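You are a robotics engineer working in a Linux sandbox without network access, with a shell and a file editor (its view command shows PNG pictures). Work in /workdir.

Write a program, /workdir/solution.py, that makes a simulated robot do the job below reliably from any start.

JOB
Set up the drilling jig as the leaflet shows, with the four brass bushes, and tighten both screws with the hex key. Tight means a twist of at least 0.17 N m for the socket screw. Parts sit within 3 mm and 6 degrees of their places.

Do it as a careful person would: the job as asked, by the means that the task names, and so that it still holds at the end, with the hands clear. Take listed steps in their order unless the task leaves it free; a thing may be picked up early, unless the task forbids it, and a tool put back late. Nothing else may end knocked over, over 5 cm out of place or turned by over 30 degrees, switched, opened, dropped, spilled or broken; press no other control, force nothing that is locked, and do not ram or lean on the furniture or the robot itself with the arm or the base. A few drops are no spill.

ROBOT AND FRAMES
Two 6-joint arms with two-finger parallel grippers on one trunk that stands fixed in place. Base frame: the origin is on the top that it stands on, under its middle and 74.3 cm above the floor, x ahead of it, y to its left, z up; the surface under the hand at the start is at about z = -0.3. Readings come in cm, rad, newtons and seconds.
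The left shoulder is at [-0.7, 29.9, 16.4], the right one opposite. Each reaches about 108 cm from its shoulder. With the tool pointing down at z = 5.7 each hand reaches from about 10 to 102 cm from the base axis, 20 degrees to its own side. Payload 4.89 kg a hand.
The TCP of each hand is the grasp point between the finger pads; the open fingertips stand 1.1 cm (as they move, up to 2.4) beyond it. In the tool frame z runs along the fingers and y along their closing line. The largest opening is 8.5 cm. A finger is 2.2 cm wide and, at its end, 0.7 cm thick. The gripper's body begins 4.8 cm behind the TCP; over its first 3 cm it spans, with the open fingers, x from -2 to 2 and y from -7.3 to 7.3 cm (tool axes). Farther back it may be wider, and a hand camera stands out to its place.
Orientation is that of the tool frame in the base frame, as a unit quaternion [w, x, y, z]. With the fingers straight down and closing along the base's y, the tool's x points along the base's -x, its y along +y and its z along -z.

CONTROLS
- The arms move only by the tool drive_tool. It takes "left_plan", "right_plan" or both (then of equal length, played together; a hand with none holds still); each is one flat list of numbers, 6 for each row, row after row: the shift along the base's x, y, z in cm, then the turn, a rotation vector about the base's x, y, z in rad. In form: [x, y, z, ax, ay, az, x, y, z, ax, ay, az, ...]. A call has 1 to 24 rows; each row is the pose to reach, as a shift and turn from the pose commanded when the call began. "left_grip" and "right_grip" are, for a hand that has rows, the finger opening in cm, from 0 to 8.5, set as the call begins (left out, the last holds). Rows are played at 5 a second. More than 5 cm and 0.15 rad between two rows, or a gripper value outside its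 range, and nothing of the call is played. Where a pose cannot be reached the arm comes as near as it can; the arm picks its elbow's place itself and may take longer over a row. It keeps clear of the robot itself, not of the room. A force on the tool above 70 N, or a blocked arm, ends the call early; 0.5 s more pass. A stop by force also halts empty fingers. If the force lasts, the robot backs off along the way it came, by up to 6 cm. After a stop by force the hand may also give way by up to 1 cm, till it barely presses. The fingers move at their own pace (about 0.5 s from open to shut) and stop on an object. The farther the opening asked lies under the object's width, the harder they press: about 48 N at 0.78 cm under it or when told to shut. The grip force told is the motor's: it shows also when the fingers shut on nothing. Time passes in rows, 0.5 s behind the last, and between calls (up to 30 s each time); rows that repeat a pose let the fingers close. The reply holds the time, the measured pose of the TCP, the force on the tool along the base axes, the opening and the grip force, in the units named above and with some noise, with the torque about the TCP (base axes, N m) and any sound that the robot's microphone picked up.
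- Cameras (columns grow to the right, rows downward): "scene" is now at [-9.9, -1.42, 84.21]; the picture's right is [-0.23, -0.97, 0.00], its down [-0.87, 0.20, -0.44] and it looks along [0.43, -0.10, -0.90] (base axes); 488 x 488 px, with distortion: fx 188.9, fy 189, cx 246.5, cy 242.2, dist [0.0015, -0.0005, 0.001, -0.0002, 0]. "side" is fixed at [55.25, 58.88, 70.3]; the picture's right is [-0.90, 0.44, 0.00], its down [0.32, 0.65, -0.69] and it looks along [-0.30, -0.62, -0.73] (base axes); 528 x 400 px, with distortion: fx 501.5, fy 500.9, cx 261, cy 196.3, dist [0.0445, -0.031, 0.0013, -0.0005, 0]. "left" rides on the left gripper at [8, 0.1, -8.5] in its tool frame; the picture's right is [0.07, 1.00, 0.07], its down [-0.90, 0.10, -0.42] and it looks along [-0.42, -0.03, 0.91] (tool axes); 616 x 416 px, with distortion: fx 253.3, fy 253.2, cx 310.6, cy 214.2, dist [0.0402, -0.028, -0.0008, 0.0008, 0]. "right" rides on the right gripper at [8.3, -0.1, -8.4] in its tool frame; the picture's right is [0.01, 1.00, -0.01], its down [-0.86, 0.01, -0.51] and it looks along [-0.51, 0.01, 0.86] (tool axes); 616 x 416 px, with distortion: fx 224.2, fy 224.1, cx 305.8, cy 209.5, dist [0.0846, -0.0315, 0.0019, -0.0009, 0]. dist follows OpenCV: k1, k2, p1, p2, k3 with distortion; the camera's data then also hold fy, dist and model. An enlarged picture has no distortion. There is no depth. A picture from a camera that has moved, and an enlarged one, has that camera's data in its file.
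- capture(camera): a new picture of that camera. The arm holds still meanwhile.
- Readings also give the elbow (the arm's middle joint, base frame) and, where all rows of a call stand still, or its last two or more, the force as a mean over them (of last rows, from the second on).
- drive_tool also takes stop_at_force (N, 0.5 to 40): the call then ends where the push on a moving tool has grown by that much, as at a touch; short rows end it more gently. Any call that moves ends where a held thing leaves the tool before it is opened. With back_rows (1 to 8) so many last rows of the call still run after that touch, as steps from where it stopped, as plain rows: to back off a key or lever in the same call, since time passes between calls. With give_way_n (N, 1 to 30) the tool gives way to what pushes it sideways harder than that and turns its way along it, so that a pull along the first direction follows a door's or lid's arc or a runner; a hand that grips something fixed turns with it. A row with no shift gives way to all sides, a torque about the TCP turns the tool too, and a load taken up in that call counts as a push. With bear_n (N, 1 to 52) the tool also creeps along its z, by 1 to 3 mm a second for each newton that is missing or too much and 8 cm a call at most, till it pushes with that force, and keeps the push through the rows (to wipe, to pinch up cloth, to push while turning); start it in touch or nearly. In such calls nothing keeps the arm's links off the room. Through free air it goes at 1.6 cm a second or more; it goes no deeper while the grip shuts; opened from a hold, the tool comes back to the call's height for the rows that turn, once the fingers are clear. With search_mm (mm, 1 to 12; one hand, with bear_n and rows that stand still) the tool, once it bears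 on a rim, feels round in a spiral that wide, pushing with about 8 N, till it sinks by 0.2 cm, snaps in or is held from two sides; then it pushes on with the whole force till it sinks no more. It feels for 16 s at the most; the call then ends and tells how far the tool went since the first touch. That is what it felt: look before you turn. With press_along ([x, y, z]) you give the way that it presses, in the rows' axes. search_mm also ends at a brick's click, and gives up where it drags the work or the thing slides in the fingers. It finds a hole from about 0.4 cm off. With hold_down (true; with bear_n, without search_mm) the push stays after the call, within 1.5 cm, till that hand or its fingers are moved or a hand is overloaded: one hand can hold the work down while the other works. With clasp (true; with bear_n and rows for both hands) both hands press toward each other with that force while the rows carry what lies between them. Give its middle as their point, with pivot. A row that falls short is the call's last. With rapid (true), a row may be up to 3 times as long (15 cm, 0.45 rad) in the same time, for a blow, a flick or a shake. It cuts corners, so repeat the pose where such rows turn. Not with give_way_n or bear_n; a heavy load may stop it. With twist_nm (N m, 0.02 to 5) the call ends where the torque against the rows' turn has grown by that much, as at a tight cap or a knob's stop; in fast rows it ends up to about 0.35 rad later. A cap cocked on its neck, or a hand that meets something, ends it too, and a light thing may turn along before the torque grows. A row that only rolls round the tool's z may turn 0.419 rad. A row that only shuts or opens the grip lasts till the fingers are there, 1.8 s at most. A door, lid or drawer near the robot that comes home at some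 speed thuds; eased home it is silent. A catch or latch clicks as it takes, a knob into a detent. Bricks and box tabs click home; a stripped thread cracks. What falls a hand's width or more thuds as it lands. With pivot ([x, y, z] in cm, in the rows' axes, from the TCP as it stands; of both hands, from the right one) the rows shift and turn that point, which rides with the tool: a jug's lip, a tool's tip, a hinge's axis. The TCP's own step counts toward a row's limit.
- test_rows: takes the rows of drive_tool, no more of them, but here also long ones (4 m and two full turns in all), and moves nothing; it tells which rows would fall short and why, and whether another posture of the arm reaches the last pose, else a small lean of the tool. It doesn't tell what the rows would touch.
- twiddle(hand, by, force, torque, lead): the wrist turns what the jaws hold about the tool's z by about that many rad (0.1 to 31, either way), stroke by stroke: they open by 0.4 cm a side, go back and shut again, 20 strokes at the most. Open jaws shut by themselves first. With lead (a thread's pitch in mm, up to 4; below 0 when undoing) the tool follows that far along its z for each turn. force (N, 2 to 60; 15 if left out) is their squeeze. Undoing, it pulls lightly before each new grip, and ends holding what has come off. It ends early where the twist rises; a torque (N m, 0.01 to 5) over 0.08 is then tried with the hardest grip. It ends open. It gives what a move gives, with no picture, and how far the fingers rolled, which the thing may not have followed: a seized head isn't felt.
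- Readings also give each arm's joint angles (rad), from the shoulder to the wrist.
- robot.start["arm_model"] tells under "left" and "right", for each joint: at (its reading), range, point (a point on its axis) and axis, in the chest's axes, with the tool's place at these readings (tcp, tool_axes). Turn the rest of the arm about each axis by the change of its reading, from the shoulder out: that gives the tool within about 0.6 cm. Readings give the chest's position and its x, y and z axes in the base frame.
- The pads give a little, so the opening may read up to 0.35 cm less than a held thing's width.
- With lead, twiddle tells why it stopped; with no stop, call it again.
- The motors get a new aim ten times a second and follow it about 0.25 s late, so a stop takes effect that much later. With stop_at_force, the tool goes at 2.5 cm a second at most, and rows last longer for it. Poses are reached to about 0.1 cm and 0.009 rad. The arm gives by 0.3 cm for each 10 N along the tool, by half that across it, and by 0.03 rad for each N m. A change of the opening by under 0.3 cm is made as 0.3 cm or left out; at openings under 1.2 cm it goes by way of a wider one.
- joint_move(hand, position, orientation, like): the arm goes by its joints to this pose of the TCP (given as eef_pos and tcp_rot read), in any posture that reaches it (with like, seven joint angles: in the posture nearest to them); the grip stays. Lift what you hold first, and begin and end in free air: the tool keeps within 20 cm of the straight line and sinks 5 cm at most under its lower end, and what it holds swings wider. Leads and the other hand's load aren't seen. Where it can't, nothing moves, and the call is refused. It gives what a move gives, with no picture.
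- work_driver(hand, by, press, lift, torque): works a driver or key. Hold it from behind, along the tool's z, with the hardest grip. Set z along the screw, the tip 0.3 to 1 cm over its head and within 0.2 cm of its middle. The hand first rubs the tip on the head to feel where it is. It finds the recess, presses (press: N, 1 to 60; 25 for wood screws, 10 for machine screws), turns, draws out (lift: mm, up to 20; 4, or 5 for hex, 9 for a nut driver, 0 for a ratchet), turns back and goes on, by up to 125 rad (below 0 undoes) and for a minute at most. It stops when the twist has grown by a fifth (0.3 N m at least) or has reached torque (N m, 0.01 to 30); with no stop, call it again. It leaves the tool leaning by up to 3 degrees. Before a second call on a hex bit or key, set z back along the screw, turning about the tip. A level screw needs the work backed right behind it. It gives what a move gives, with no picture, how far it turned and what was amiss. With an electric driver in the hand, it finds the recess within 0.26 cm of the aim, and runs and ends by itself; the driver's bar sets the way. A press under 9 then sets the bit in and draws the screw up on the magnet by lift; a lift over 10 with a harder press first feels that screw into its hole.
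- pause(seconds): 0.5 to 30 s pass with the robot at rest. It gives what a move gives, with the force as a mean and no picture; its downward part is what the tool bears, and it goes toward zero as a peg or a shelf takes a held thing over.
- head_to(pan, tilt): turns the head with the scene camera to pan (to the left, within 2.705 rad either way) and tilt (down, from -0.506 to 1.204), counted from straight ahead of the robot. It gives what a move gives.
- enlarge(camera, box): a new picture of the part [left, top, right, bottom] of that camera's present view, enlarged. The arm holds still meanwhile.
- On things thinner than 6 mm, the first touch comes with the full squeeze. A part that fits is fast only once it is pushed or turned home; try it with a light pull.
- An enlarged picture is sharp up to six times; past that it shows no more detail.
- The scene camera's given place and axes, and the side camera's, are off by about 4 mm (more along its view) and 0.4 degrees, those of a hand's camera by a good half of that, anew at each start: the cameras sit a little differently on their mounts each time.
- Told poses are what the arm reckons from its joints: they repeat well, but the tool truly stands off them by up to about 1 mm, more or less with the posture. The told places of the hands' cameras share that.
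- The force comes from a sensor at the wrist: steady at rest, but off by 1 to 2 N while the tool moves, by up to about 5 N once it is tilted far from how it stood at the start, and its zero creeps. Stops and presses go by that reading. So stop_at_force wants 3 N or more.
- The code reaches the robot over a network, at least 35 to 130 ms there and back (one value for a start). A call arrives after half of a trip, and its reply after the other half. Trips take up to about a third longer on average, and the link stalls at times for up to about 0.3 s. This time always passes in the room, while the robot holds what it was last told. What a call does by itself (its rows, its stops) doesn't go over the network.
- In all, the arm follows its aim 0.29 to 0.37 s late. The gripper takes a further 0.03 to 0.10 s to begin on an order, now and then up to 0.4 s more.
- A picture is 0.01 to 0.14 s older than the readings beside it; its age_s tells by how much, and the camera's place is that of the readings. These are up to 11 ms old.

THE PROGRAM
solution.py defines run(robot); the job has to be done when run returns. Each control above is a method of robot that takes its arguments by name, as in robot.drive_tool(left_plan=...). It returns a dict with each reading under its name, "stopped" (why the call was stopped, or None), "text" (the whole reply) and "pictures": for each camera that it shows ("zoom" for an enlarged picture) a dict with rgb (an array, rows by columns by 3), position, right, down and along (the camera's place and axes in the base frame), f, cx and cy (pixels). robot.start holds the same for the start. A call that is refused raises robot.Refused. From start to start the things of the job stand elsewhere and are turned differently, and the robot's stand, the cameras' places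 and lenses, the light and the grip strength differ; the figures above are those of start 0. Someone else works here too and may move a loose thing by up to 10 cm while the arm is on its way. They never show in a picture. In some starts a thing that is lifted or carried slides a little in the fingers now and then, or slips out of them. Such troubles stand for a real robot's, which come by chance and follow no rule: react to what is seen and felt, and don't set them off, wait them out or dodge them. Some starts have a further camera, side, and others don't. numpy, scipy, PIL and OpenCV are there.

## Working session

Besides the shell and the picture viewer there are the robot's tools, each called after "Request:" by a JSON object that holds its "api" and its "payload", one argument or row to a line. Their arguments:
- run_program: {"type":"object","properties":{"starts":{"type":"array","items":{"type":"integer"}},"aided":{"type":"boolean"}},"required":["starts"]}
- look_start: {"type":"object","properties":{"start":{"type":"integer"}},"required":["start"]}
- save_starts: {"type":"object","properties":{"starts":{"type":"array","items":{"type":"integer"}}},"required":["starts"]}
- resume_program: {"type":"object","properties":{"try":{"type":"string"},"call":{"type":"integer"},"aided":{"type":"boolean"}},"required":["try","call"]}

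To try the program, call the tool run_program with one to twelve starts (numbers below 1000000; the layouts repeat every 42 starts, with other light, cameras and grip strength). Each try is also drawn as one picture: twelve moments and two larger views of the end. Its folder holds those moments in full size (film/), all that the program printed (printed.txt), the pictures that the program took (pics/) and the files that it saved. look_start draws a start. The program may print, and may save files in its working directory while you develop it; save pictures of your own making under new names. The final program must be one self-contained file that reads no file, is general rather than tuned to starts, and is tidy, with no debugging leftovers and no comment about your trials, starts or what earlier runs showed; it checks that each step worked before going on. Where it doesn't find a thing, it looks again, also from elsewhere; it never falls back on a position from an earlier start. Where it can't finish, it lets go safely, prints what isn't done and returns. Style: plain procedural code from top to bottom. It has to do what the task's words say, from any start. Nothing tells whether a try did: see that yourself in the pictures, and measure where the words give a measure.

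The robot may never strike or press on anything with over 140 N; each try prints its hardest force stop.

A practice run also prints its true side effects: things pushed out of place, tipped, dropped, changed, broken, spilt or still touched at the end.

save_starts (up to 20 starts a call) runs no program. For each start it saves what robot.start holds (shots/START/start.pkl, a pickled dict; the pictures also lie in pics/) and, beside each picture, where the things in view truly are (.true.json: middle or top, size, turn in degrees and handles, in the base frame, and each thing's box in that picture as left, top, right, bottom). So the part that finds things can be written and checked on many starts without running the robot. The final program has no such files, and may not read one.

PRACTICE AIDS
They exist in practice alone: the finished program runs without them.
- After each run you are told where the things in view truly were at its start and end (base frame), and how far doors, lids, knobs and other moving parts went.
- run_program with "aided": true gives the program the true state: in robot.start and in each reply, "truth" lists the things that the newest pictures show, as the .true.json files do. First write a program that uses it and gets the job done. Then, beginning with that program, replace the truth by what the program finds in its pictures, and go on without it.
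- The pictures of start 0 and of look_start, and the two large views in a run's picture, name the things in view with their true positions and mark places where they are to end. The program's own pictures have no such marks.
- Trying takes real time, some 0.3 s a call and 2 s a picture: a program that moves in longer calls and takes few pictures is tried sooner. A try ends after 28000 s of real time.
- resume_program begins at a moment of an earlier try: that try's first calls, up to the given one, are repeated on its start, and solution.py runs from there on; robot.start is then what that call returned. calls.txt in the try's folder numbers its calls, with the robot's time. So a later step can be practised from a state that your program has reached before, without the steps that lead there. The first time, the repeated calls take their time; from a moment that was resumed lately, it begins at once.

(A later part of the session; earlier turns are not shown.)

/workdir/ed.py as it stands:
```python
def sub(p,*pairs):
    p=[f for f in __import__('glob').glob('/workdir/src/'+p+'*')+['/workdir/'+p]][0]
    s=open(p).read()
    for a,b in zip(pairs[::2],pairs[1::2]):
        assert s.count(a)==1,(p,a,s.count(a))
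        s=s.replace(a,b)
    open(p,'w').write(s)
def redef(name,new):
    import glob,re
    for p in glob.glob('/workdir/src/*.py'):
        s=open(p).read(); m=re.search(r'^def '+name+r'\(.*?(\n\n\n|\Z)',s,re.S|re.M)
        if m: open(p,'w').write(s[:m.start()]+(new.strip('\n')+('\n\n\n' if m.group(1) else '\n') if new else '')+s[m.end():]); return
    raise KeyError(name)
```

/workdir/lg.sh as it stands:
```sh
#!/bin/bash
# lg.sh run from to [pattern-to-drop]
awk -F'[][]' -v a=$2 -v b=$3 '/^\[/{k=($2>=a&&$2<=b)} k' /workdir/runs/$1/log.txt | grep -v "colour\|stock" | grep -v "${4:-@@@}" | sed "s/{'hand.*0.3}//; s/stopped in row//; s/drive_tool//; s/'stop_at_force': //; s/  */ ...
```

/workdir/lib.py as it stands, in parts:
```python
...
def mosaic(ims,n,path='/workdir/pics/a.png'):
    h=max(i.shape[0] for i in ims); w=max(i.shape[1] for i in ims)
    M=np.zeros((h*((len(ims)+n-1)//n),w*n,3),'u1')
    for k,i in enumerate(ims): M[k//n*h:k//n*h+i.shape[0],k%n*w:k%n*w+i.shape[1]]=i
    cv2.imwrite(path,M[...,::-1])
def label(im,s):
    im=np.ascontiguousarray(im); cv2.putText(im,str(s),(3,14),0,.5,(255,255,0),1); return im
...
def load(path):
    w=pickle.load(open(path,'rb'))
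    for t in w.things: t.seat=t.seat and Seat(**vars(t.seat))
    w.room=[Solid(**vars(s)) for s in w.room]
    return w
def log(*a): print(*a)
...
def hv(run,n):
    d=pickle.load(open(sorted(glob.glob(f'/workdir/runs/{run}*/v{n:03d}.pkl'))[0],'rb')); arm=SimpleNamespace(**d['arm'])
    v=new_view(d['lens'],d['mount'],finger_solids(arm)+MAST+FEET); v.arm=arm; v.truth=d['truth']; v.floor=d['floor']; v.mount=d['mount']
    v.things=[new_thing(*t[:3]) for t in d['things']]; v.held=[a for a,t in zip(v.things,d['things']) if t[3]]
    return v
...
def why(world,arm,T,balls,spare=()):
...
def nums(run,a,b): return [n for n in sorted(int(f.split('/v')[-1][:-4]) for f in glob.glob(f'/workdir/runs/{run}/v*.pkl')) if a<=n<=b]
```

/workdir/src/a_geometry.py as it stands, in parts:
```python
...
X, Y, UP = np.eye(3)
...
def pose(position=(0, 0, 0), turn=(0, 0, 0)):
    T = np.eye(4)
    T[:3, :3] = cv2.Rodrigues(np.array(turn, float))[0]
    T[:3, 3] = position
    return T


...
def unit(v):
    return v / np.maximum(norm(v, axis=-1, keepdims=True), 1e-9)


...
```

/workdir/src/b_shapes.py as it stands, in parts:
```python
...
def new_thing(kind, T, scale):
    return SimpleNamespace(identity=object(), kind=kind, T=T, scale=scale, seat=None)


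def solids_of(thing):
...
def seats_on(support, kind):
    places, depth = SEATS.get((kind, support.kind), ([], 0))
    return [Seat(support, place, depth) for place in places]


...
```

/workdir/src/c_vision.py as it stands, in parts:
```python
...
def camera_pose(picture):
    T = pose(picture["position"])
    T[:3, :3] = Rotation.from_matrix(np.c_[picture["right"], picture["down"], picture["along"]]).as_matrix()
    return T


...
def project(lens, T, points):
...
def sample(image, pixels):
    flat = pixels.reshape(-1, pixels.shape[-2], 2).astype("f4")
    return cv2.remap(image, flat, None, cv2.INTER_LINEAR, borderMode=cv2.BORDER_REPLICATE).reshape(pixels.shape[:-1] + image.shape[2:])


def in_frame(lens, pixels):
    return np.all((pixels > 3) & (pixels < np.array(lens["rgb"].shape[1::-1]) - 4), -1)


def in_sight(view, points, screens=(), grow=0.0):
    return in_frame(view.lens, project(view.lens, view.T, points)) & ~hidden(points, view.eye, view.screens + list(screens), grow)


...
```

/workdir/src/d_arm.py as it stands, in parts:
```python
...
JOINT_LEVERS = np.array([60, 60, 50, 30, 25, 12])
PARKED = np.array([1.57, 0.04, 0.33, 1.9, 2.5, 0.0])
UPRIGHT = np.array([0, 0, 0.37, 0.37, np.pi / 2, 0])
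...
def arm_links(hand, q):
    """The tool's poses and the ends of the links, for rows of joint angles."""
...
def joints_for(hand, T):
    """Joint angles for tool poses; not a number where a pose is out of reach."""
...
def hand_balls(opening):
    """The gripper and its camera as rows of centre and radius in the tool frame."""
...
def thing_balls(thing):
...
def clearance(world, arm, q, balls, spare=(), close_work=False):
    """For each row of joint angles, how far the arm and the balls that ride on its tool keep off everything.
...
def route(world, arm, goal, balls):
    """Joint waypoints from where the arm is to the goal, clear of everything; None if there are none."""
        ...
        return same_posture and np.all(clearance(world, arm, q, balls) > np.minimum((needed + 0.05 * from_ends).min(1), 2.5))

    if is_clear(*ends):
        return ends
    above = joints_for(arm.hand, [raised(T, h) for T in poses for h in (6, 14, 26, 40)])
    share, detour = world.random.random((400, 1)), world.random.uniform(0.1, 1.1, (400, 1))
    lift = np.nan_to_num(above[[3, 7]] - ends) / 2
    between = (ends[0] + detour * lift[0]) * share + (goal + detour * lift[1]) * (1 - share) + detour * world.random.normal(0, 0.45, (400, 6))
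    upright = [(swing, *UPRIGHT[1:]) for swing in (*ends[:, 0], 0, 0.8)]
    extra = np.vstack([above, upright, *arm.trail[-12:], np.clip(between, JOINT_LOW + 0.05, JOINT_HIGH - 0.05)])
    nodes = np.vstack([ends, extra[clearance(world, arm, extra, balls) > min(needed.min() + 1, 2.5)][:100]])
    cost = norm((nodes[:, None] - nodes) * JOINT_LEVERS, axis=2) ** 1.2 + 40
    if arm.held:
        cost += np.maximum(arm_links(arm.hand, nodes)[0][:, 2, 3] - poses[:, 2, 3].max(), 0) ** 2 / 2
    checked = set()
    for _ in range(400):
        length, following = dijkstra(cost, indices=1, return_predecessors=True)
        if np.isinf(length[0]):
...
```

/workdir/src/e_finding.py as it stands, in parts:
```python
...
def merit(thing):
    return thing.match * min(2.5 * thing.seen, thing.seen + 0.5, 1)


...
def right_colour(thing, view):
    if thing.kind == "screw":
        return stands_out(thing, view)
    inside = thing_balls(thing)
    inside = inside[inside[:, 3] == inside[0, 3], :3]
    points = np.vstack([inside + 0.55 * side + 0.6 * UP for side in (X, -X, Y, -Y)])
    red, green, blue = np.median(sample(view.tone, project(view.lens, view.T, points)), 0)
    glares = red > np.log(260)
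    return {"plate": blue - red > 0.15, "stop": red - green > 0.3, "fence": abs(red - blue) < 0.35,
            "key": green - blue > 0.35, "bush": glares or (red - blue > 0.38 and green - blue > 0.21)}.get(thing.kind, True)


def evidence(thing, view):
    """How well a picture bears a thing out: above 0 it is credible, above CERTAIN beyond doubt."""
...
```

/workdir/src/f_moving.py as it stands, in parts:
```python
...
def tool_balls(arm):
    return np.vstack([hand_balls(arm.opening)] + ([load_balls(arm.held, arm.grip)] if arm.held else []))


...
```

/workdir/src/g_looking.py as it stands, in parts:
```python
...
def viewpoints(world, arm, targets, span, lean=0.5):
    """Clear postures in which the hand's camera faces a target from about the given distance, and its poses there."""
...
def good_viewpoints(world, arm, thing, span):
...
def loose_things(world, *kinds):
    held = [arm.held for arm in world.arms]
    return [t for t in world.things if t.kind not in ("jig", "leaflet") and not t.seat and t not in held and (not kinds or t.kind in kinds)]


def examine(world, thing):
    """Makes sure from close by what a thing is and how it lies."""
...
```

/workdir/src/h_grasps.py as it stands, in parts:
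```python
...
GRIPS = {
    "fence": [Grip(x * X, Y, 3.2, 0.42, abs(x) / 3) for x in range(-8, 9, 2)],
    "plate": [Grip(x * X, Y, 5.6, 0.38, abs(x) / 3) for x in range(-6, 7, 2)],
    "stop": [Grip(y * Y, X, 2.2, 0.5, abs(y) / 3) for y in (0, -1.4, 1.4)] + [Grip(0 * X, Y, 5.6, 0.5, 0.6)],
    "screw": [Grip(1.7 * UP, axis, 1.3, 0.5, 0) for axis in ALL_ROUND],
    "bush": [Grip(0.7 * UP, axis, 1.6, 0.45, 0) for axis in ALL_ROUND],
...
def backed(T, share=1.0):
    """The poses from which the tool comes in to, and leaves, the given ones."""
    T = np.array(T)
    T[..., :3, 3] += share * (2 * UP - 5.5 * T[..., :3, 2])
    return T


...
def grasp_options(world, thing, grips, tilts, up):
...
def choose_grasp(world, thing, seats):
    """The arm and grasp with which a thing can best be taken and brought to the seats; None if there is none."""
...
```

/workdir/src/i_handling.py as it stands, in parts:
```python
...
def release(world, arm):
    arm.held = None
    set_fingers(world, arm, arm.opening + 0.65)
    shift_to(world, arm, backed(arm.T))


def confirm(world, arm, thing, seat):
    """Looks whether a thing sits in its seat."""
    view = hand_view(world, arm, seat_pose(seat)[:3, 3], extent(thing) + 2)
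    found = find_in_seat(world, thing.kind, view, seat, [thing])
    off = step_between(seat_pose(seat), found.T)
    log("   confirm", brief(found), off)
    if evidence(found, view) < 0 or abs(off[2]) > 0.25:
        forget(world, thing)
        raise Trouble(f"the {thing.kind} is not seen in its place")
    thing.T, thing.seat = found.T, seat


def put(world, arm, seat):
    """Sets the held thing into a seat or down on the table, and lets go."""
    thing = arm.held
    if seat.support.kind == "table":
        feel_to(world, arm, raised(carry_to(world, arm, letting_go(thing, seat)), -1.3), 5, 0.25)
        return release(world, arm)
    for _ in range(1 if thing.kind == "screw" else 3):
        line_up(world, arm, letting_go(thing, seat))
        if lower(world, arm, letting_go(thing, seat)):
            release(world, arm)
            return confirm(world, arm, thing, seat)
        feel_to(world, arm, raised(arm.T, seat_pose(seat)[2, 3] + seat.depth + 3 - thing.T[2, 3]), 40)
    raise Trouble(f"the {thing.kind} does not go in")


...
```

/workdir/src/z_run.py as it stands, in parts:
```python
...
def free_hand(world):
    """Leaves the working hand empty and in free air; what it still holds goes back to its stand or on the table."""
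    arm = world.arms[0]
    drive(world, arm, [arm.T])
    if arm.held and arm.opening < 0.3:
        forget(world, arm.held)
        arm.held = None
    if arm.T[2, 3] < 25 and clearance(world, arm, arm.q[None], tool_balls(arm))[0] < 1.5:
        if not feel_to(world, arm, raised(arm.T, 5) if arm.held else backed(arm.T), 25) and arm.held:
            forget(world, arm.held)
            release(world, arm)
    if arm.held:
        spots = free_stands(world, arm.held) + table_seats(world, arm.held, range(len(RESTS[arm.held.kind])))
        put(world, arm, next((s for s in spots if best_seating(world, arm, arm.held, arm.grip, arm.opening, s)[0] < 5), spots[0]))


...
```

```bash
cd /workdir && export W=150; ./lg.sh 042_start23 505 525; echo; ./lg.sh 042_start27 655 708 "measure\|off";echo; ./lg.sh 042_start25 126 160 "find\|measure"
```

```text
[505] measure_grip right -> <bush [32.21 2.47 5.37] yaw 16.6 tilt 0.3 m0.88 s0.74>
[505] off [-0.02 0. -1.5 0.31 -0.06 0. ] <plate [33.98 -0.43 3.21] yaw -88.2 tilt 0.0 m0.92 s0.06>
[508] * {6} t 969.5 9 (right hand): touch {} [31.96, 2.68, 6.85] F [0.4, -1.4, 0.3] M [0.16, -0.04, 0.06] 1.6
[508] gap 0.08024271649885373
[508] gap end 0.08024271649885373
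[512] confirm <bush [32.22 2.47 3.87] yaw -88.2 tilt 0.0 m1.00 s1.00> [ 0.03 -0.01 0. 0. 0. 0. ]
[512] forget <bush [32.18 2.46 3.95] yaw 16.6 tilt 0.1 m0.83 s0.91> -> None
[512] put right seat(plate,[32.19 2.48 3.87]) TROUBLE the bush is not seen in its place
[512] install bush seat(plate,[32.19 2.48 3.87]) TROUBLE the bush is not seen in its place
[512] TROUBLE the bush is not seen in its place
[513] free_hand -> None
[516] find bush [16.62 8.11 -0.02] [26 26] -> [<bush [32.28 2.37 3.89] yaw -88.2 tilt 0.0 m0.80 s0.92>]
[517] find bush [32.28 2.37 3.89] [3 3] -> [<bush [32.27 2.37 3.88] yaw -88.2 tilt 0.0 m0.87 s0.89>]
[520] find bush [32.27 2.37 3.88] [3 3] [<bush [32.27 2.37 3.88] yaw -88.2 tilt 0.0 m0.87 s0.89>] -> [<bush [32.21 2.41 3.87] yaw -88.2 tilt 0.0 m0.92
[520] examine <bush [32.21 2.41 3.87] yaw -88.2 tilt 0.0 m0.87 s0.89> -> <bush [32.21 2.41 3.87] yaw -88.2 tilt 0.0 m0.87 s0.89>
[520] search_by_hand bush 5 -> <bush [32.21 2.41 3.87] yaw -88.2 tilt 0.0 m0.87 s0.89>
[520] install bush seat(plate,[32.19 2.48 3.87]) -> <bush [32.21 2.41 3.87] yaw -88.2 tilt 0.0 m0.87 s0.89>
[520] == install bush
[520] grasp <bush [ 22.54 -26.89 3.49] yaw -84.2 tilt 0.0 m0.89 s0.89> plan(right 1.01 1.49 zin[ 0.15 -0.26 -0.96])
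[525] inspect <bush [ 22.54 -26.83 3.5 ] yaw -84.1 tilt 0.0 m0.92 s1.00> 0.37

[659] * {6} t 1161.5 10 (right hand): touch {} [32.53, -20.04, 7.35] F [-0.2, -0.6, 0.2] M [0.06, -0.06, 0.02] 1.61
[659] gap 0.11725814138881052
[659] gap end 0.11725814138881052
[663] confirm <bush [ 32.6 -20.4 4.34] yaw -91.4 tilt 0.0 m0.96 s1.00> [0.04 0.01 0.03 0. 0. 0. ]
[663] forget <bush [ 32.58 -20.38 4.43] yaw 43.5 tilt 0.1 m0.83 s0.92> -> None
[663] put right seat(plate,[ 32.55 -20.41 4.31]) TROUBLE the bush is not seen in its place
[663] install bush seat(plate,[ 32.55 -20.41 4.31]) TROUBLE the bush is not seen in its place
[663] TROUBLE the bush is not seen in its place
[664] free_hand -> None
[667] find bush [ 43.81 -13.42 0.45] [26 26] -> [<bush [ 32.59 -20.39 4.31] yaw -91.4 tilt 0.0 m0.86 s0.78>]
[668] find bush [ 32.59 -20.39 4.31] [3 3] -> [<bush [ 32.58 -20.37 4.31] yaw -91.4 tilt 0.0 m0.99 s0.78>]
[671] find bush [ 32.58 -20.37 4.31] [3 3] [<bush [ 32.58 -20.37 4.31] yaw -91.4 tilt 0.0 m0.99 s0.78>] -> [<bush [ 32.61 -20.43 4.34] yaw -91.4 tilt 
[671] examine <bush [ 32.61 -20.43 4.34] yaw -91.4 tilt 0.0 m0.99 s0.78> -> <bush [ 32.61 -20.43 4.34] yaw -91.4 tilt 0.0 m0.99 s0.78>
[671] search_by_hand bush 5 -> <bush [ 32.61 -20.43 4.34] yaw -91.4 tilt 0.0 m0.99 s0.78>
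[671] install bush seat(plate,[ 32.55 -20.41 4.31]) -> <bush [ 32.61 -20.43 4.34] yaw -91.4 tilt 0.0 m0.99 s0.78>
[671] == check_over
[674] confirm <stop [28.2 -6.52 2.46] yaw -91.3 tilt 0.0 m0.80 s0.88> [ 0.04 0.09 -0.04 0. 0. -0. ]
[674] forget <stop [28.26 -6.53 2.5 ] yaw -91.5 tilt 0.0 m0.93 s1.00> -> None
[677] confirm <bush [ 32.87 -11.78 4.34] yaw -91.4 tilt 0.0 m0.99 s1.00> [ 0.11 -0.03 0.02 0. 0. 0. ]
[680] confirm <bush [ 32.73 -17.78 4.34] yaw -91.4 tilt 0.0 m0.99 s1.00> [ 0.11 -0.08 0.03 0. 0. 0. ]
[683] confirm <bush [32.91 -9.03 4.35] yaw -91.4 tilt 0.0 m1.00 s1.00> [0.08 0. 0.04 0. 0. 0. ]
[686] confirm <bush [ 32.61 -20.41 4.36] yaw -91.4 tilt 0.0 m0.97 s1.00> [0.05 0. 0.05 0. 0. 0. ]
[686] forget <bush [ 32.61 -20.43 4.34] yaw -91.4 tilt 0.0 m0.99 s0.78> -> None
[686] == install stop
[689] find stop [21.45 3.9 0.45] [26 26] -> []
[692] find stop [ 14.56 -11.68 0.45] [26 26] -> [<stop [28.22 -6.57 2.51] yaw -91.4 tilt 0.0 m0.95 s0.74>]
[693] find stop [28.22 -6.57 2.51] [3 3] -> [<stop [28.24 -6.53 2.47] yaw -91.5 tilt 0.0 m1.00 s0.55>]
[696] find stop [28.24 -6.53 2.47] [3 3] [<stop [28.24 -6.53 2.47] yaw -91.5 tilt 0.0 m1.00 s0.55>] -> [<stop [28.22 -6.49 2.38] yaw -91.5 tilt 0.0 m0
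[696] examine <stop [28.22 -6.49 2.38] yaw -91.5 tilt 0.0 m1.00 s0.55> -> <stop [28.22 -6.49 2.38] yaw -91.5 tilt 0.0 m1.00 s0.55>
[696] search_by_hand stop 5 -> <stop [28.22 -6.49 2.38] yaw -91.5 tilt 0.0 m1.00 s0.55>
[696] install stop seat(jig,[28.17 -6.61 2.5 ]) -> <stop [28.22 -6.49 2.38] yaw -91.5 tilt 0.0 m1.00 s0.55>
[696] == install bush
[696] install bush seat(plate,[ 32.76 -11.76 4.31]) -> <bush [ 32.87 -11.78 4.34] yaw -91.4 tilt 0.0 m0.76 s0.93>
[696] == install bush
[696] install bush seat(plate,[ 32.62 -17.69 4.31]) -> <bush [ 32.73 -17.78 4.34] yaw -91.4 tilt 0.0 m0.77 s0.93>
[696] == install bush
[696] install bush seat(plate,[32.83 -9.04 4.31]) -> <bush [32.91 -9.03 4.35] yaw -91.4 tilt 0.0 m0.84 s0.93>
[696] == install bush
[699] find bush [ 43.49 -23.09 0.45] [26 26] -> []
[704] find bush [13.72 -9.35 0.45] [26 26] -> [<bush [ 32.59 -20.52 4.35] yaw -91.4 tilt 0.0 m0.89 s0.25>]
[705] find bush [ 32.59 -20.52 4.35] [3 3] -> [<bush [ 32.57 -20.54 4.37] yaw -91.4 tilt 0.0 m0.92 s0.86>]
[708] find bush [ 32.57 -20.54 4.37] [3 3] [<bush [ 32.57 -20.54 4.37] yaw -91.4 tilt 0.0 m0.92 s0.86>] -> [<bush [ 32.52 -20.46 4.35] yaw -91.4 tilt 
[708] examine <bush [ 32.52 -20.46 4.35] yaw -91.4 tilt 0.0 m0.92 s0.86> -> <bush [ 32.52 -20.46 4.35] yaw -91.4 tilt 0.0 m0.92 s0.86>
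[708] search_by_hand bush 5 -> <bush [ 32.52 -20.46 4.35] yaw -91.4 tilt 0.0 m0.92 s0.86>
[708] install bush seat(plate,[ 32.55 -20.41 4.31]) -> <bush [ 32.52 -20.46 4.35] yaw -91.4 tilt 0.0 m0.92 s0.86>
[708] == check_over

[126] confirm <plate [34.04 -8.59 3.23] yaw -95.5 tilt 0.0 m0.99 s0.90> [ 0.01 -0.01 -0.04 0. 0. -0. ]
[126] put right seat(jig,[34.02 -8.58 3.27]) -> None
[126] install plate seat(jig,[34.02 -8.58 3.27]) -> <plate [34.04 -8.59 3.23] yaw -95.5 tilt 0.0 m0.94 s1.00>
[126] == install screw
[129] examine <screw [ 22.51 -10.79 -0.02] yaw 78.5 tilt 84.2 m0.66 s1.00> -> <screw [ 22.51 -10.79 -0.02] yaw 78.5 tilt 84.2 m0.66 s1.00>
[132] examine <screw [ 22.47 -10.8 -0.03] yaw 77.6 tilt 84.2 m0.66 s1.00> -> <screw [ 22.47 -10.8 -0.03] yaw 77.6 tilt 84.2 m0.66 s1.00>
[132] halfway_seat <screw [ 22.47 -10.8 -0.03] yaw 77.6 tilt 84.2 m0.66 s1.00> [seat(plate,[35.42 -6.55 4.21])] inf -> seat(table,[14. 9.7 -0.02])
[132] grasp <screw [ 22.47 -10.8 -0.03] yaw 77.6 tilt 84.2 m0.66 s1.00> plan(right 2.30 2.61 zin[ 0.95 0.3 -0.1 ])
[137] inspect <screw [ 22.48 -10.81 -0.03] yaw 77.5 tilt 84.2 m0.73 s1.00> 0.65
[141] deeper -0.3181139251076295
[144] pick <screw [ 22.52 -10.83 3.47] yaw 77.6 tilt 84.5 m0.66 s1.00> [seat(table,[14. 9.7 0.58])] -> right
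[147] * {5} t 218.8 22 (right hand): touch {} [13.96, 9.69, 1.92] F [0.3, 0.3, 1.5] M [-0.07, -0.03, 0.02] 4.15
[150] put right seat(table,[14. 9.7 -0.02]) -> None
[150] grasp <screw [14.02 9.66 -0.38] yaw 0.1 tilt 84.3 m0.66 s1.00> None
[150] pick <screw [14.02 9.66 -0.38] yaw 0.1 tilt 84.3 m0.66 s1.00> [seat(plate,[35.42 -6.55 4.21])] TROUBLE there is no way to grasp the screw
[150] install screw seat(plate,[35.42 -6.55 2.94]) TROUBLE there is no way to grasp the screw
[150] TROUBLE there is no way to grasp the screw
[151] free_hand -> None
[154] examine <screw [13.92 9.76 -0.03] yaw 0.4 tilt 84.2 m0.66 s1.00> -> <screw [13.92 9.76 -0.03] yaw 0.4 tilt 84.2 m0.66 s1.00>
[154] grasp <screw [13.92 9.76 -0.03] yaw 0.4 tilt 84.2 m0.66 s1.00> plan(right 1.31 2.31 zin[ 0.66 -0. -0.75])
[159] inspect <screw [13.92 9.76 0.01] yaw 0.3 tilt 84.2 m0.75 s1.00> 0.58
```

```bash
cd /workdir && cat > t2.py <<'E'
from lib import *
import re
def col(thing,view):
    inside = thing_balls(thing); inside = inside[inside[:, 3] == inside[0, 3], :3]
    points = np.vstack([inside + 0.55 * side + 0.6 * UP for side in (X, -X, Y, -Y)])
    return np.median(sample(view.tone, project(view.lens, view.T, points)), 0)
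R={}
for d in sorted(glob.glob('runs/04[02]*')):
    run=d[5:]
    for l in open(d+'/log.txt'):
        m=re.match(r'\[(\d+)\] +(confirm|inspect) <(\w+) \[([^\]]*)\] yaw (\S+) tilt (\S+) m(\S+) s([.\d]+)',l)
        if m and m[3]!='screw' and float(m[7])>.7 and float(m[6])<8 and float(m[8])>.5:
            n=int(m[1]); v=hv(run,n); t=new_thing(m[3],pose(np.array(m[4].split(),float),np.radians(float(m[5]))*UP),v.things[-1].scale)
            r,g,b=col(t,v); R.setdefault(m[3],[]).append((run,n,r,g,b,right_colour(t,v)))
pickle.dump(R,open('col.pkl','wb'))
for k,L in R.items():
    A=np.array([x[2:5] for x in L]); print(k,len(L),'r-g',np.percentile(A[:,0]-A[:,1],[0,5,50,95,100]),'g-b',np.percentile(A[:,1]-A[:,2],[0,5,50,95,100]),'r-b',np.percentile(A[:,0]-A[:,2],[0,5,50,95,100]))
    for x in L:
        if not x[5]: print('  ',x[:2],np.exp(x[2:5])-40,x[2]-x[3],x[3]-x[4])
mosaic([label(hv(r,n).rgb[::2,::2].copy(),n) for r,n in (('042_start23',512),('042_start27',663),('042_start27',674),('042_start27',686))],4)
E
python3 t2.py
```

```text
fence 46 r-g [-0.12 -0.09  0.01  0.09  0.19] g-b [-0.05 -0.03  0.04  0.1   0.12] r-b [-0.12 -0.06  0.04  0.16  0.24]
stop 67 r-g [0.24 0.4  0.57 0.72 0.79] g-b [-0.06  0.    0.11  0.2   0.26] r-b [0.28 0.47 0.67 0.86 0.89]
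   ('042_start27', 674) [186.92 138.19 132.29] 0.24178123 0.03364563
plate 47 r-g [-0.36 -0.32 -0.18 -0.08 -0.03] g-b [-0.38 -0.35 -0.23 -0.15 -0.13] r-b [-0.74 -0.6  -0.42 -0.23 -0.22]
key 48 r-g [0.09 0.1  0.25 0.36 0.38] g-b [0.61 0.65 0.75 0.96 0.99] r-b [0.78 0.8  1.04 1.24 1.33]
bush 256 r-g [-0.09  0.01  0.18  0.33  0.38] g-b [0.   0.29 0.56 0.75 0.79] r-b [-0.05  0.26  0.76  1.03  1.09]
   ('042_start23', 512) [205.58 228.14 158.75] -0.0878582 0.29942894
   ('042_start27', 663) [209.99 217.58 159.74] -0.029904366 0.25429678
   ('042_start27', 686) [214.51 237.16 222.38] -0.08524752 0.054783344
```

View /workdir/pics/a.png

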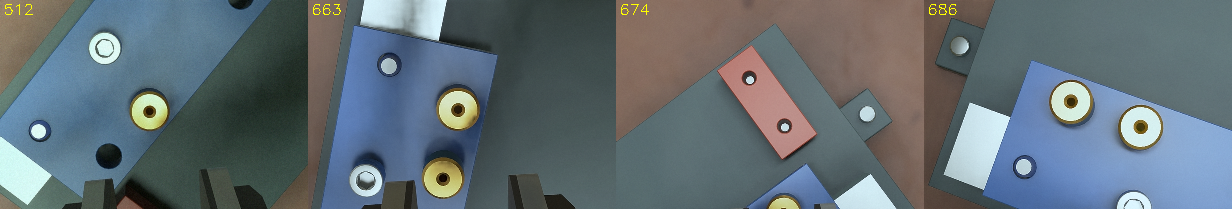

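```bash
cd /workdir && cat > t2.py <<'E'
from lib import *
def col(thing,view):
    inside = thing_balls(thing); inside = inside[inside[:, 3] == inside[0, 3], :3]
    points = np.vstack([inside + 0.55 * side + 0.6 * UP for side in (X, -X, Y, -Y)])
    return np.median(sample(view.tone, project(view.lens, view.T, points)), 0)
L=[]
for d in sorted(glob.glob('runs/04[02]*')):
    run=d[5:]
    for n in nums(run,40,999):
        D=pickle.load(open(f'{d}/v{n:03d}.pkl','rb')); T=camera_pose(D['lens'])@D['mount']
        B=[new_thing(*t[:3]) for t in D['things'] if t[0]=='other bush']
        B=[b for b in B if in_frame(D['lens'],project(D['lens'],T,b.T[:3,3])) and unit(T[:3,3]-b.T[:3,3])[2]>.8]
        if not B: continue
        v=hv(run,n)
        for b in B:
            if in_sight(v,b.T[None,:3,3]+UP,[s for t in v.held for s in solids_of(t)],.8)[0]:
                c=col(b,v); x,y=project(v.lens,v.T,b.T[:3,3]+UP).astype(int); L.append((c.max(),run,n,c,cv2.copyMakeBorder(v.rgb,50,50,50,50,0)[y:y+100,x:x+100].copy()))
L.sort(key=lambda x:-x[0]); print(len(L))
for x in L[:8]: print(x[1:3],np.exp(x[3])-40)
A=np.array([x[3] for x in L]); print('g-b',np.percentile(A[:,1]-A[:,2],[0,5,50,95,99,100]),'r-b',np.percentile(A[:,0]-A[:,2],[0,5,50,95,99,100]))
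mosaic([x[4] for x in L[:12]]+[x[4] for x in sorted(L,key=lambda x:x[3][2]-x[3][1])[:12]],12)
E
python3 t2.py; grep -ah "stock" runs/042_start2[37]/log.txt | cut -c1-90 | head -20
```

```text
361
('042_start21', 517) [229.84 190.84 126.15]
('042_start21', 517) [190.76 134.92  49.22]
('042_start21', 518) [156.7  121.75  92.71]
('042_start21', 518) [119.38  85.69  36.68]
('042_start21', 460) [115.83 106.69 104.3 ]
('040_start7', 432) [113.1  114.59 100.41]
('042_start23', 263) [ 97.59 112.74 104.81]
('042_start27', 525) [ 90.67 100.34 110.57]
g-b [-0.11 -0.08  0.    0.12  0.19  0.67] r-b [-0.16 -0.12  0.02  0.2   0.32  0.95]
[45]    stock <key [ 33.9  -24.66   5.46] yaw -84.1 tilt 0.2 m1.00 s0.90>
[45]    stock <bush [ 22.11 -22.85   3.49] yaw -84.1 tilt 0.0 m0.83 s0.91>
[45]    stock <bush [ 22.52 -26.85   3.48] yaw -84.1 tilt 0.0 m0.89 s0.89>
[45]    stock <bush [ 22.94 -30.83   3.48] yaw -84.1 tilt 0.0 m0.88 s0.89>
[45]    stock <bush [ 23.36 -34.82   3.48] yaw -84.1 tilt 0.0 m0.85 s0.73>
[45]    stock <bush [ 27.1  -22.35   3.48] yaw -84.1 tilt 0.0 m0.84 s0.95>
[45]    stock <bush [ 27.51 -26.33   3.48] yaw -84.1 tilt 0.0 m0.78 s0.77>
[45]    stock <bush [ 27.87 -30.39   3.52] yaw -84.1 tilt 0.0 m0.13 s0.89>
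[45]    stock <bush [ 28.36 -34.37   3.51] yaw -84.1 tilt 0.0 m0.21 s0.87>
[49]    stock <key [ 39.21 -34.92   5.98] yaw -82.7 tilt 0.2 m1.00 s1.00>
[49]    stock <bush [ 27.33 -33.39   4.01] yaw -82.7 tilt 0.0 m0.76 s0.93>
[49]    stock <bush [ 27.85 -37.39   4.02] yaw -82.7 tilt 0.0 m0.77 s0.93>
[49]    stock <bush [ 28.35 -41.4    4.02] yaw -82.7 tilt 0.0 m0.84 s0.93>
[49]    stock <bush [ 28.87 -45.4    4.02] yaw -82.7 tilt 0.0 m0.83 s0.92>
[49]    stock <bush [ 32.34 -32.75   4.01] yaw -82.7 tilt 0.0 m0.71 s1.00>
[49]    stock <bush [ 32.85 -36.76   4.  ] yaw -82.7 tilt 0.0 m0.76 s0.82>
[49]    stock <bush [ 33.38 -40.74   4.01] yaw -82.7 tilt 0.0 m0.10 s0.81>
[49]    stock <bush [ 33.9  -44.67   3.99] yaw -82.7 tilt 0.0 m0.09 s0.78>
```

View /workdir/pics/a.png

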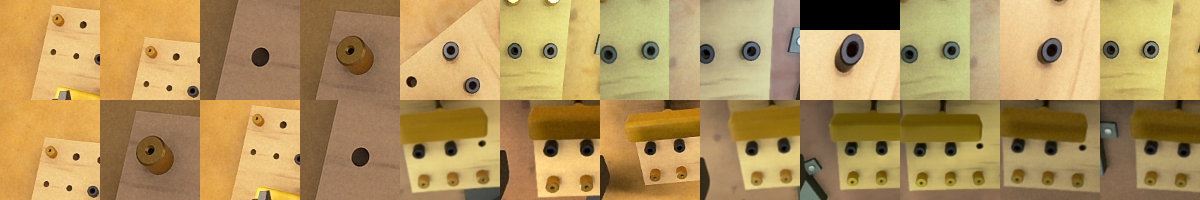

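```bash
cd /workdir && python3 - <<'E'
from ed import *
sub('e_','glares = red > np.log(260)','glares = max(red, green) > np.log(225)','"plate": blue - red > 0.15, "stop": red - green > 0.3,','"plate": blue - red > 0.12, "stop": red - green > 0.22,')
sub('i_','''    if evidence(found, view) < 0 or abs(off[2]) > 0.25:
''','''    unmistakable = thing.kind != "screw" and merit(found) > 0.78
    if abs(off[2]) > 0.25 or not (unmistakable or evidence(found, view) > 0):
''','''        return release(world, arm)
    for _ in range(1 if''','''        release(world, arm)
        return examine(world, thing)
    for _ in range(1 if''')
E
cat > t2.py <<'E'
from lib import *
for run,n,kind in (('042_start19',45,'fence'),('042_start20',137,'plate')):
    w=load(f'runs/{run}/w{n}.pkl'); t=[t for t in w.things if t.kind==kind][0]; print([(a.hand,a.calibrated,a.q) for a in w.arms])
    p=choose_grasp(w,t,seats_on(w.jig,kind)); a=p.arm; print(a.hand)
    for span in (32,16):
        q,_=good_viewpoints(w,a,w.jig,span); t0=time.time()
        for g in q[:8]: print(span,g,[None if r is None else len(r) for r in (route(w,a,g,tool_balls(a)) for _ in range(3))])
        print(time.time()-t0)
E
python3 t2.py
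```

```text
[('left', True, array([ 1.13,  0.07,  2.17,  2.84,  1.67, -2.5 ])), ('right', False, array([ 1.57,  0.03,  0.34,  1.91,  2.5 , -0.  ]))]
right
32 [0.6  0.33 1.54 1.71 1.21 2.49] [3, 3, 3]
32 [1.07 0.09 1.69 1.81 1.67 1.01] [3, 3, 3]
32 [1.04 0.1  1.86 2.22 1.75 2.79] [4, 3, 3]
32 [ 1.07 -0.06  2.16  2.41  1.92 -1.19] [4, 3, 3]
32 [1.2  0.8  0.67 1.19 1.91 2.98] [None, None, None]
32 [1.   0.64 0.92 1.35 1.71 2.97] [3, 3, 3]
32 [ 0.84  0.26  1.6   1.88  1.57 -2.95] [4, 3, 4]
32 [1.26 0.54 1.31 1.5  1.97 1.21] [None, None, None]
23.26090168952942
16 [0.93 0.22 2.4  3.22 1.7  2.9 ] [4, 4, 4]
16 [ 0.66  0.29  1.95  2.18  1.22 -1.84] [3, 3, 3]
16 [1.14 0.44 1.87 2.33 2.1  1.42] [None, 4, 4]
16 [ 1.07  0.32  2.    2.48  1.9  -0.44] [3, None, 4]
16 [ 0.67  0.26  1.96  2.19  1.27 -2.18] [4, 3, 4]
16 [0.87 0.29 2.41 3.32 1.58 0.4 ] [3, 3, 4]
16 [ 0.99  0.42  1.67  1.93  1.76 -0.13] [4, 4, None]
16 [ 0.94  0.29  1.95  2.34  1.69 -0.41] [4, 3, 3]
25.495261907577515
[('left', True, array([0.6 , 0.01, 2.15, 1.92, 1.43, 0.53])), ('right', True, array([1.57, 0.04, 0.33, 1.89, 2.5 , 0.01]))]
right
32 [1.02 0.23 1.47 1.43 1.69 1.18] [3, 3, 3]
32 [ 0.6  -0.39  2.09  1.95  1.49 -2.46] [3, 3, 3]
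32 [ 0.4  -0.31  2.14  1.77  1.25 -0.12] [3, 3, 3]
32 [ 1.26  0.13  1.75  1.82  2.05 -2.82] [4, 4, 4]
32 [ 0.92  0.09  1.67  1.66  1.78 -1.88] [3, 3, 3]
32 [1.05 0.5  1.12 1.2  1.69 1.79] [None, 3, 3]
32 [ 1.07  0.17  1.72  1.78  1.89 -2.77] [3, 3, 3]
32 [ 0.21 -0.04  1.79  1.36  1.07  1.  ] [3, 3, 3]
10.210415363311768
16 [ 0.48 -0.14  2.53  2.61  1.19 -2.37] [3, 3, 3]
16 [0.76 0.21 1.95 1.97 1.57 1.53] [3, 3, 3]
16 [ 1.04  0.1   2.47  2.92  1.93 -2.66] [3, 3, 3]
16 [ 0.79  0.06  2.26  2.37  1.59 -2.98] [3, 3, 3]
16 [ 0.84  0.33  1.81  1.78  1.63 -2.21] [3, 3, 3]
16 [1.04 0.14 2.11 2.23 1.93 2.92] [3, 3, 3]
16 [0.87 0.04 2.4  2.74 1.73 1.44] [3, 3, 3]
16 [0.49 0.02 2.34 2.35 1.23 2.06] [3, 3, 3]
8.319296598434448
```

```bash
cd /workdir && cat > t2.py <<'E'
from lib import *
C=[]
if os.path.exists('hard.pkl'): C=pickle.load(open('hard.pkl','rb'))
else:
  for run,n in (('042_start19',45),('042_start20',137),('042_start27',244),('042_start22',242),('040_start17',310)):
    w=load(f'runs/{run}/w{n}.pkl')
    for k,a in enumerate(w.arms):
        G=[PARKED] if np.abs(a.q-PARKED).max()>.2 else []
        for t in loose_things(w,'plate','fence','stop','screw'):
            o=[o for o in grasp_options(w,t,GRIPS[t.kind],np.arange(-8,9)*.15,UP) if o.arm is a][:1]
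            G+=[joints_for(a.hand,backed(t.T@inv(x.held)))[0] for x in o]
        G+=list(good_viewpoints(w,a,w.jig,20)[0][:6])
        G+=list(viewpoints(w,a,w.middle+w.random.uniform(-1,1,(100,3))*(30,60,0),30)[0][:8])
        for g in G:
            if route(w,a,g,tool_balls(a)) is None: C.append((run,n,k,g))
  pickle.dump(C,open('hard.pkl','wb'))
t0=time.time()
for run,n,k,g in C:
    w=load(f'runs/{run}/w{n}.pkl'); a=w.arms[k]; T=arm_links(a.hand,g)[0][0]
    print(run,a.hand,a.q,g,T[:3,3],'%.1f'%clearance(w,a,g[None],tool_balls(a))[0],[0 if r is None else len(r) for r in (route(w,a,g,tool_balls(a)) for _ in range(4))])
print(time.time()-t0)
E
python3 t2.py
```

```text
042_start19 right [ 1.57  0.03  0.34  1.91  2.5  -0.  ] [1.11 0.83 1.02 1.85 1.57 0.17] [29.13 34.68 10.06] 6.0 [3, 4, 0, 0]
042_start19 right [ 1.57  0.03  0.34  1.91  2.5  -0.  ] [ 1.2   1.05  0.65  1.85  1.57 -0.03] [25.68 46.03 10.21] 3.3 [3, 4, 0, 0]
042_start19 right [ 1.57  0.03  0.34  1.91  2.5  -0.  ] [0.84 0.15 2.28 2.85 1.52 1.36] [29.05  5.63 10.76] 6.0 [3, 4, 3, 3]
042_start19 right [ 1.57  0.03  0.34  1.91  2.5  -0.  ] [1.09 0.67 0.99 1.41 1.76 0.37] [29.75 23.52 20.58] 6.0 [4, 3, 0, 0]
042_start19 right [ 1.57  0.03  0.34  1.91  2.5  -0.  ] [0.98 0.57 1.32 2.14 1.26 2.1 ] [30.64 32.39 19.68] 6.0 [3, 3, 3, 0]
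042_start27 left [1.17 0.38 1.97 2.69 2.22 1.03] [1.57 0.04 0.33 1.9  2.5  0.  ] [ 12.01  11.25 104.81] -0.5 [3, 0, 3, 3]
042_start27 right [1.57 0.04 0.34 1.9  2.49 0.  ] [ 2.65 -0.24  2.54  1.75  2.11 -0.7 ] [ -9.21 -34.9    8.71] 3.6 [0, 4, 4, 4]
040_start17 left [1.28 0.82 1.36 2.66 2.34 0.92] [1.57 0.04 0.33 1.9  2.5  0.  ] [ 12.01  11.25 104.81] -0.5 [3, 0, 0, 0]
43.298112869262695
```

```bash
cd /workdir && python3 - <<'E'
from ed import *
sub('d_','''    upright = [(swing, *UPRIGHT[1:]) for swing in (*ends[:, 0], 0, 0.8)]
    extra = np.vstack([above, upright, *arm''','''    swung = [(swing, *q[1:]) for swing in (*ends[:, 0], 0, 0.7) for q in (UPRIGHT, PARKED, above[2], above[6])]
    extra = np.vstack([above, swung, *arm''')
E
python3 t2.py
```

```text
042_start19 right [ 1.57  0.03  0.34  1.91  2.5  -0.  ] [1.11 0.83 1.02 1.85 1.57 0.17] [29.13 34.68 10.06] 6.0 [3, 4, 0, 0]
042_start19 right [ 1.57  0.03  0.34  1.91  2.5  -0.  ] [ 1.2   1.05  0.65  1.85  1.57 -0.03] [25.68 46.03 10.21] 3.3 [3, 4, 0, 0]
042_start19 right [ 1.57  0.03  0.34  1.91  2.5  -0.  ] [0.84 0.15 2.28 2.85 1.52 1.36] [29.05  5.63 10.76] 6.0 [3, 3, 3, 3]
042_start19 right [ 1.57  0.03  0.34  1.91  2.5  -0.  ] [1.09 0.67 0.99 1.41 1.76 0.37] [29.75 23.52 20.58] 6.0 [4, 4, 0, 0]
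042_start19 right [ 1.57  0.03  0.34  1.91  2.5  -0.  ] [0.98 0.57 1.32 2.14 1.26 2.1 ] [30.64 32.39 19.68] 6.0 [0, 3, 3, 4]
042_start27 left [1.17 0.38 1.97 2.69 2.22 1.03] [1.57 0.04 0.33 1.9  2.5  0.  ] [ 12.01  11.25 104.81] -0.5 [3, 0, 0, 3]
042_start27 right [1.57 0.04 0.34 1.9  2.49 0.  ] [ 2.65 -0.24  2.54  1.75  2.11 -0.7 ] [ -9.21 -34.9    8.71] 3.6 [0, 4, 0, 0]
040_start17 left [1.28 0.82 1.36 2.66 2.34 0.92] [1.57 0.04 0.33 1.9  2.5  0.  ] [ 12.01  11.25 104.81] -0.5 [0, 0, 0, 0]
40.75440812110901
```

```bash
cd /workdir && cat > t3.py <<'E'
from lib import *
C=pickle.load(open('hard.pkl','rb'))
for run,n,k,g in (C[0],C[-1]):
    w=load(f'runs/{run}/w{n}.pkl'); a=w.arms[k]; b=tool_balls(a)
    far=g if abs(g-PARKED).max()>.2 else a.q
    for q in np.linspace(PARKED,far,12): print(q,'%.1f'%clearance(w,a,q[None],b)[0],why(w,a,arm_links(a.hand,q)[0],b))
    for s in (1.57,1.2,.7,0): print(s,clearance(w,a,np.array([(s,*PARKED[1:]),(s,*UPRIGHT[1:])]),b))
    for _ in range(6):
        r=route(w,a,g,b)
        if r is not None: print('via',r[1:-1].tolist().__repr__()[:0],*r[1:-1])
E
python3 t3.py
```

```text
[1.57 0.04 0.33 1.9  2.5  0.  ] -0.5 ok -0.48
[1.53 0.11 0.39 1.9  2.42 0.02] -9.7 parked:-3.22(L8 r0.72)
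[1.49 0.18 0.46 1.89 2.33 0.03] -17.2 mast:-4.99(L5 r4.0) parked:-5.72(L8 r2.5)
[1.44 0.25 0.52 1.89 2.25 0.05] -17.5 mast:-5.83(L5 r4.0) parked:-4.54(L7 r4.0)
[1.4  0.33 0.58 1.88 2.16 0.06] -8.6 mast:-2.66(L4 r4.0) parked:-2.88(L5 r4.0)
[1.36 0.4  0.65 1.88 2.08 0.08] -4.6 parked:-1.52(L8 r2.5)
[1.32 0.47 0.71 1.87 1.99 0.09] -2.5 parked:-0.83(L5 r4.0)
[1.28 0.54 0.77 1.87 1.91 0.11] 0.1 parked:0.05(L5 r4.0)
[1.24 0.61 0.83 1.87 1.82 0.13] 6.0 ok 6.00
[1.19 0.68 0.9  1.86 1.74 0.14] 6.0 ok 6.00
[1.15 0.76 0.96 1.86 1.66 0.16] 6.0 ok 6.00
[1.11 0.83 1.02 1.85 1.57 0.17] 6.0 ok 6.00
1.57 [-0.48 -4.16]
1.2 [-0.48 -2.43]
0.7 [-0.48  6.  ]
0 [-0.48  4.82]
via  [0.83 0.08 0.3  1.98 1.99 0.2 ]
via  [0.98 0.2  0.3  2.11 2.39 0.13] [ 0.95  0.83  0.88  1.9   1.67 -0.11]
via  [ 0.87  0.03  0.64  1.95  2.05 -0.37]
via  [ 1.06 -0.09  0.47  1.77  2.37  0.25] [0.86 0.58 0.71 2.15 1.95 0.4 ]
[1.57 0.04 0.33 1.9  2.5  0.  ] -0.5 ok -0.48
[1.54 0.11 0.42 1.97 2.49 0.08] -0.2 mast:-0.02(L5 r4.0) parked:-0.05(L8 r1.6)
[1.52 0.18 0.52 2.04 2.47 0.17] -21.0 mast:-7.01(L5 r4.0) parked:-6.72(L8 r2.5)
[1.49 0.25 0.61 2.11 2.46 0.25] -22.0 mast:-7.33(L4 r4.0) parked:-3.47(L7 r4.0)
[1.46 0.33 0.7  2.18 2.44 0.33] -15.1 mast:-5.05(L6 r4.0) parked:-0.63(L8 r2.5)
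[1.44 0.4  0.8  2.24 2.43 0.42] -4.2 parked:-1.39(L8 r2.5)
[1.41 0.47 0.89 2.31 2.41 0.5 ] -0.3 parked:-0.09(L6 r4.0)
[1.38 0.54 0.98 2.38 2.4  0.59] -2.0 parked:-0.65(L5 r4.0)
[1.36 0.61 1.08 2.45 2.38 0.67] -2.8 parked:-0.95(L5 r4.0)
[1.33 0.68 1.17 2.52 2.37 0.75] 6.0 ok 5.97
[1.3  0.75 1.26 2.59 2.35 0.84] 4.3 ok 4.33
[1.28 0.82 1.36 2.66 2.34 0.92] 3.0 mast:-0.05(L2 r5.5)
1.57 [-0.48 -4.16]
1.2 [-0.48 -0.22]
0.7 [-0.48  6.  ]
0 [-0.48  5.62]
```

```bash
cd /workdir && cat > t3.py <<'E'
from lib import *
w=load('runs/042_start19/w45.pkl'); a=w.arms[1]; b=hand_balls(8.5)
for q4 in (1.7,1.8,1.9):
  for q5 in (2.5,2.45,2.4,2.35,2.3):
    PARKED[3:5]=q4,q5; print(PARKED,arm_links('right',PARKED)[0][0][:3,3],clearance(w,a,np.array([(s,*PARKED[1:]) for s in (1.57,1.3,.7)]),b))
E
python3 t3.py
```

```text
[1.57 0.04 0.33 1.7  2.5  0.  ] [ 12.01  -9.68 101.67] [-0.48 -0.48 -0.48]
[1.57 0.04 0.33 1.7  2.45 0.  ] [ 11.27  -8.76 101.44] [1.39 1.39 1.39]
[1.57 0.04 0.33 1.7  2.4  0.  ] [ 10.47  -7.87 101.23] [1.17 3.26 3.26]
[1.57 0.04 0.33 1.7  2.35 0.  ] [  9.63  -7.02 101.02] [-2.8   5.11  5.11]
[1.57 0.04 0.33 1.7  2.3  0.  ] [  8.75  -6.22 100.82] [-6.36  5.06  6.  ]
[1.57 0.04 0.33 1.8  2.5  0.  ] [ 12.01 -10.39 103.28] [-0.48 -0.48 -0.48]
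[1.57 0.04 0.33 1.8  2.45 0.  ] [ 11.27  -9.44 103.15] [1.39 1.39 1.39]
[1.57 0.04 0.33 1.8  2.4  0.  ] [ 10.47  -8.54 103.02] [3.26 3.26 3.26]
[1.57 0.04 0.33 1.8  2.35 0.  ] [  9.63  -7.68 102.9 ] [1.28 5.11 5.11]
[1.57 0.04 0.33 1.8  2.3  0.  ] [  8.75  -6.86 102.78] [-2.48  5.77  6.  ]
[1.57 0.04 0.33 1.9  2.5  0.  ] [ 12.01 -11.25 104.81] [-0.48 -0.48 -0.48]
[1.57 0.04 0.33 1.9  2.45 0.  ] [ 11.26 -10.3  104.78] [1.39 1.39 1.39]
[1.57 0.04 0.33 1.9  2.4  0.  ] [ 10.47  -9.39 104.74] [3.26 3.26 3.26]
[1.57 0.04 0.33 1.9  2.35 0.  ] [  9.63  -8.52 104.7 ] [4.76 5.11 5.11]
[1.57 0.04 0.33 1.9  2.3  0.  ] [  8.75  -7.69 104.67] [2.71 5.77 6.  ]
```

```bash
cd /workdir && python3 - <<'E'
from ed import *
sub('d_','0.33, 1.9, 2.5, 0.0]','0.33, 1.9, 2.41, 0.0]')
E
python3 t2.py; export W=170; ./lg.sh 042_start20 400 470 "find\|off" | head -30;  ./lg.sh 042_start28 495 522 "find\|off"
```

```text
042_start19 right [ 1.57  0.03  0.34  1.91  2.5  -0.  ] [1.11 0.83 1.02 1.85 1.57 0.17] [29.13 34.68 10.06] 6.0 [4, 4, 0, 0]
042_start19 right [ 1.57  0.03  0.34  1.91  2.5  -0.  ] [ 1.2   1.05  0.65  1.85  1.57 -0.03] [25.68 46.03 10.21] 3.3 [3, 3, 0, 0]
042_start19 right [ 1.57  0.03  0.34  1.91  2.5  -0.  ] [0.84 0.15 2.28 2.85 1.52 1.36] [29.05  5.63 10.76] 6.0 [3, 3, 3, 4]
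042_start19 right [ 1.57  0.03  0.34  1.91  2.5  -0.  ] [1.09 0.67 0.99 1.41 1.76 0.37] [29.75 23.52 20.58] 6.0 [4, 4, 0, 4]
042_start19 right [ 1.57  0.03  0.34  1.91  2.5  -0.  ] [0.98 0.57 1.32 2.14 1.26 2.1 ] [30.64 32.39 19.68] 6.0 [3, 3, 3, 3]
042_start27 left [1.17 0.38 1.97 2.69 2.22 1.03] [1.57 0.04 0.33 1.9  2.5  0.  ] [ 12.01  11.25 104.81] -0.5 [3, 0, 0, 4]
042_start27 right [1.57 0.04 0.34 1.9  2.49 0.  ] [ 2.65 -0.24  2.54  1.75  2.11 -0.7 ] [ -9.21 -34.9    8.71] 3.6 [0, 4, 0, 5]
040_start17 left [1.28 0.82 1.36 2.66 2.34 0.92] [1.57 0.04 0.33 1.9  2.5  0.  ] [ 12.01  11.25 104.81] -0.5 [0, 0, 0, 0]
41.4228949546814
[402] measure_grip left -> <key [32.51 -3.68 12.8 ] yaw -93.7 tilt 0.2 m0.87 s0.90>
[405] measure_grip left -> <key [32.52 -3.69 11.08] yaw -93.7 tilt 0.3 m0.86 s0.87>
[407] tip [-0.03 -0.03 10.89] [32.46 -3.7 16.52] 0.0
[408] * work_driver t 766.1 {'turned': 6.44} [32.45, -3.71, 16.89] F [0.4, -0.3, -1.2] M [0.04, 0.06, 0.0] 7.56
[416] measure_grip left -> <key [32.51 -3.73 14.8 ] yaw -93.7 tilt 0.3 m0.89 s0.86>
[425] sight [np.int64(100), np.int64(101), np.int64(100)]
[428] measure_grip left -> <key [32.51 -3.72 12.47] yaw -93.7 tilt 0.3 m0.85 s0.86>
[431] measure_grip left -> <key [32.47 -3.72 11.64] yaw -93.7 tilt 0.3 m0.86 s0.87>
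[433] tighten seat(plate,[32.48 -3.71 10.63]) TROUBLE the key lies askew in the fingers
[433] TROUBLE the key lies askew in the fingers
[438] measure_grip left -> <key [ 31.81 -24.07 13.32] yaw -94.5 tilt 0.1 m0.88 s0.90>
[448] sight [np.int64(98), np.int64(98), np.int64(163)]
[451] measure_grip left -> <key [ 31.92 -24.03 10.86] yaw -94.4 tilt 0.2 m0.85 s0.90>
[454] measure_grip left -> <key [ 31.89 -24.01 9.64] yaw -94.4 tilt 0.1 m0.87 s0.91>
[457] * {6} t 810.6 22 (left hand): touch {} [31.97, -23.99, 11.39] F [0.0, 0.0, 0.3] M [-0.01, -0.03, -0.01] 7.56
[457] gap 0.0906139493500735
[457] gap end 0.0906139493500735
[461] confirm <key [ 32.17 -23.9 5.67] yaw -94.7 tilt 4.1 m0.98 s0.78> [ 0.26 0.12 -0.01 -0.03 0.07 -0. ]
[461] put left seat(holder,[ 31.91 -24.02 5.67]) -> None
[461] free_hand -> None
[461] grasp <key [ 32.17 -23.9 5.67] yaw -94.7 tilt 4.1> plan(left 0.27 0.27 zin[-0. -0. -1.])
[468] inspect <key [ 32.13 -23.86 5.72] yaw -94.3 tilt 3.9 m0.88 s0.78> 0.43
[496] measure_grip left -> <key [35.63 -5.46 12.38] yaw -41.8 tilt 0.2 m0.91 s0.91>
[498] tip [ 0.1 0.01 11.34] [35.61 -5.52 17.62] 0.01
[499] * work_driver t 956.7 {'turned': 9.25} [35.69, -5.36, 18.3] F [-0.1, -0.1, -0.9] M [0.01, -0.03, 0.0] 7.68
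[503] measure_grip left -> <key [35.61 -5.56 14.81] yaw -42.0 tilt 0.1 m0.79 s0.94>
[512] sight [np.int64(100), np.int64(98), np.int64(99)]
[515] measure_grip left -> <key [35.68 -5.47 13.45] yaw -42.0 tilt 0.1 m0.93 s0.94>
[518] measure_grip left -> <key [35.67 -5.5 12.34] yaw -42.0 tilt 0.1 m0.90 s0.94>
[520] tighten seat(plate,[35.66 -5.49 11.36]) TROUBLE the key lies askew in the fingers
[520] TROUBLE the key lies askew in the fingers
```

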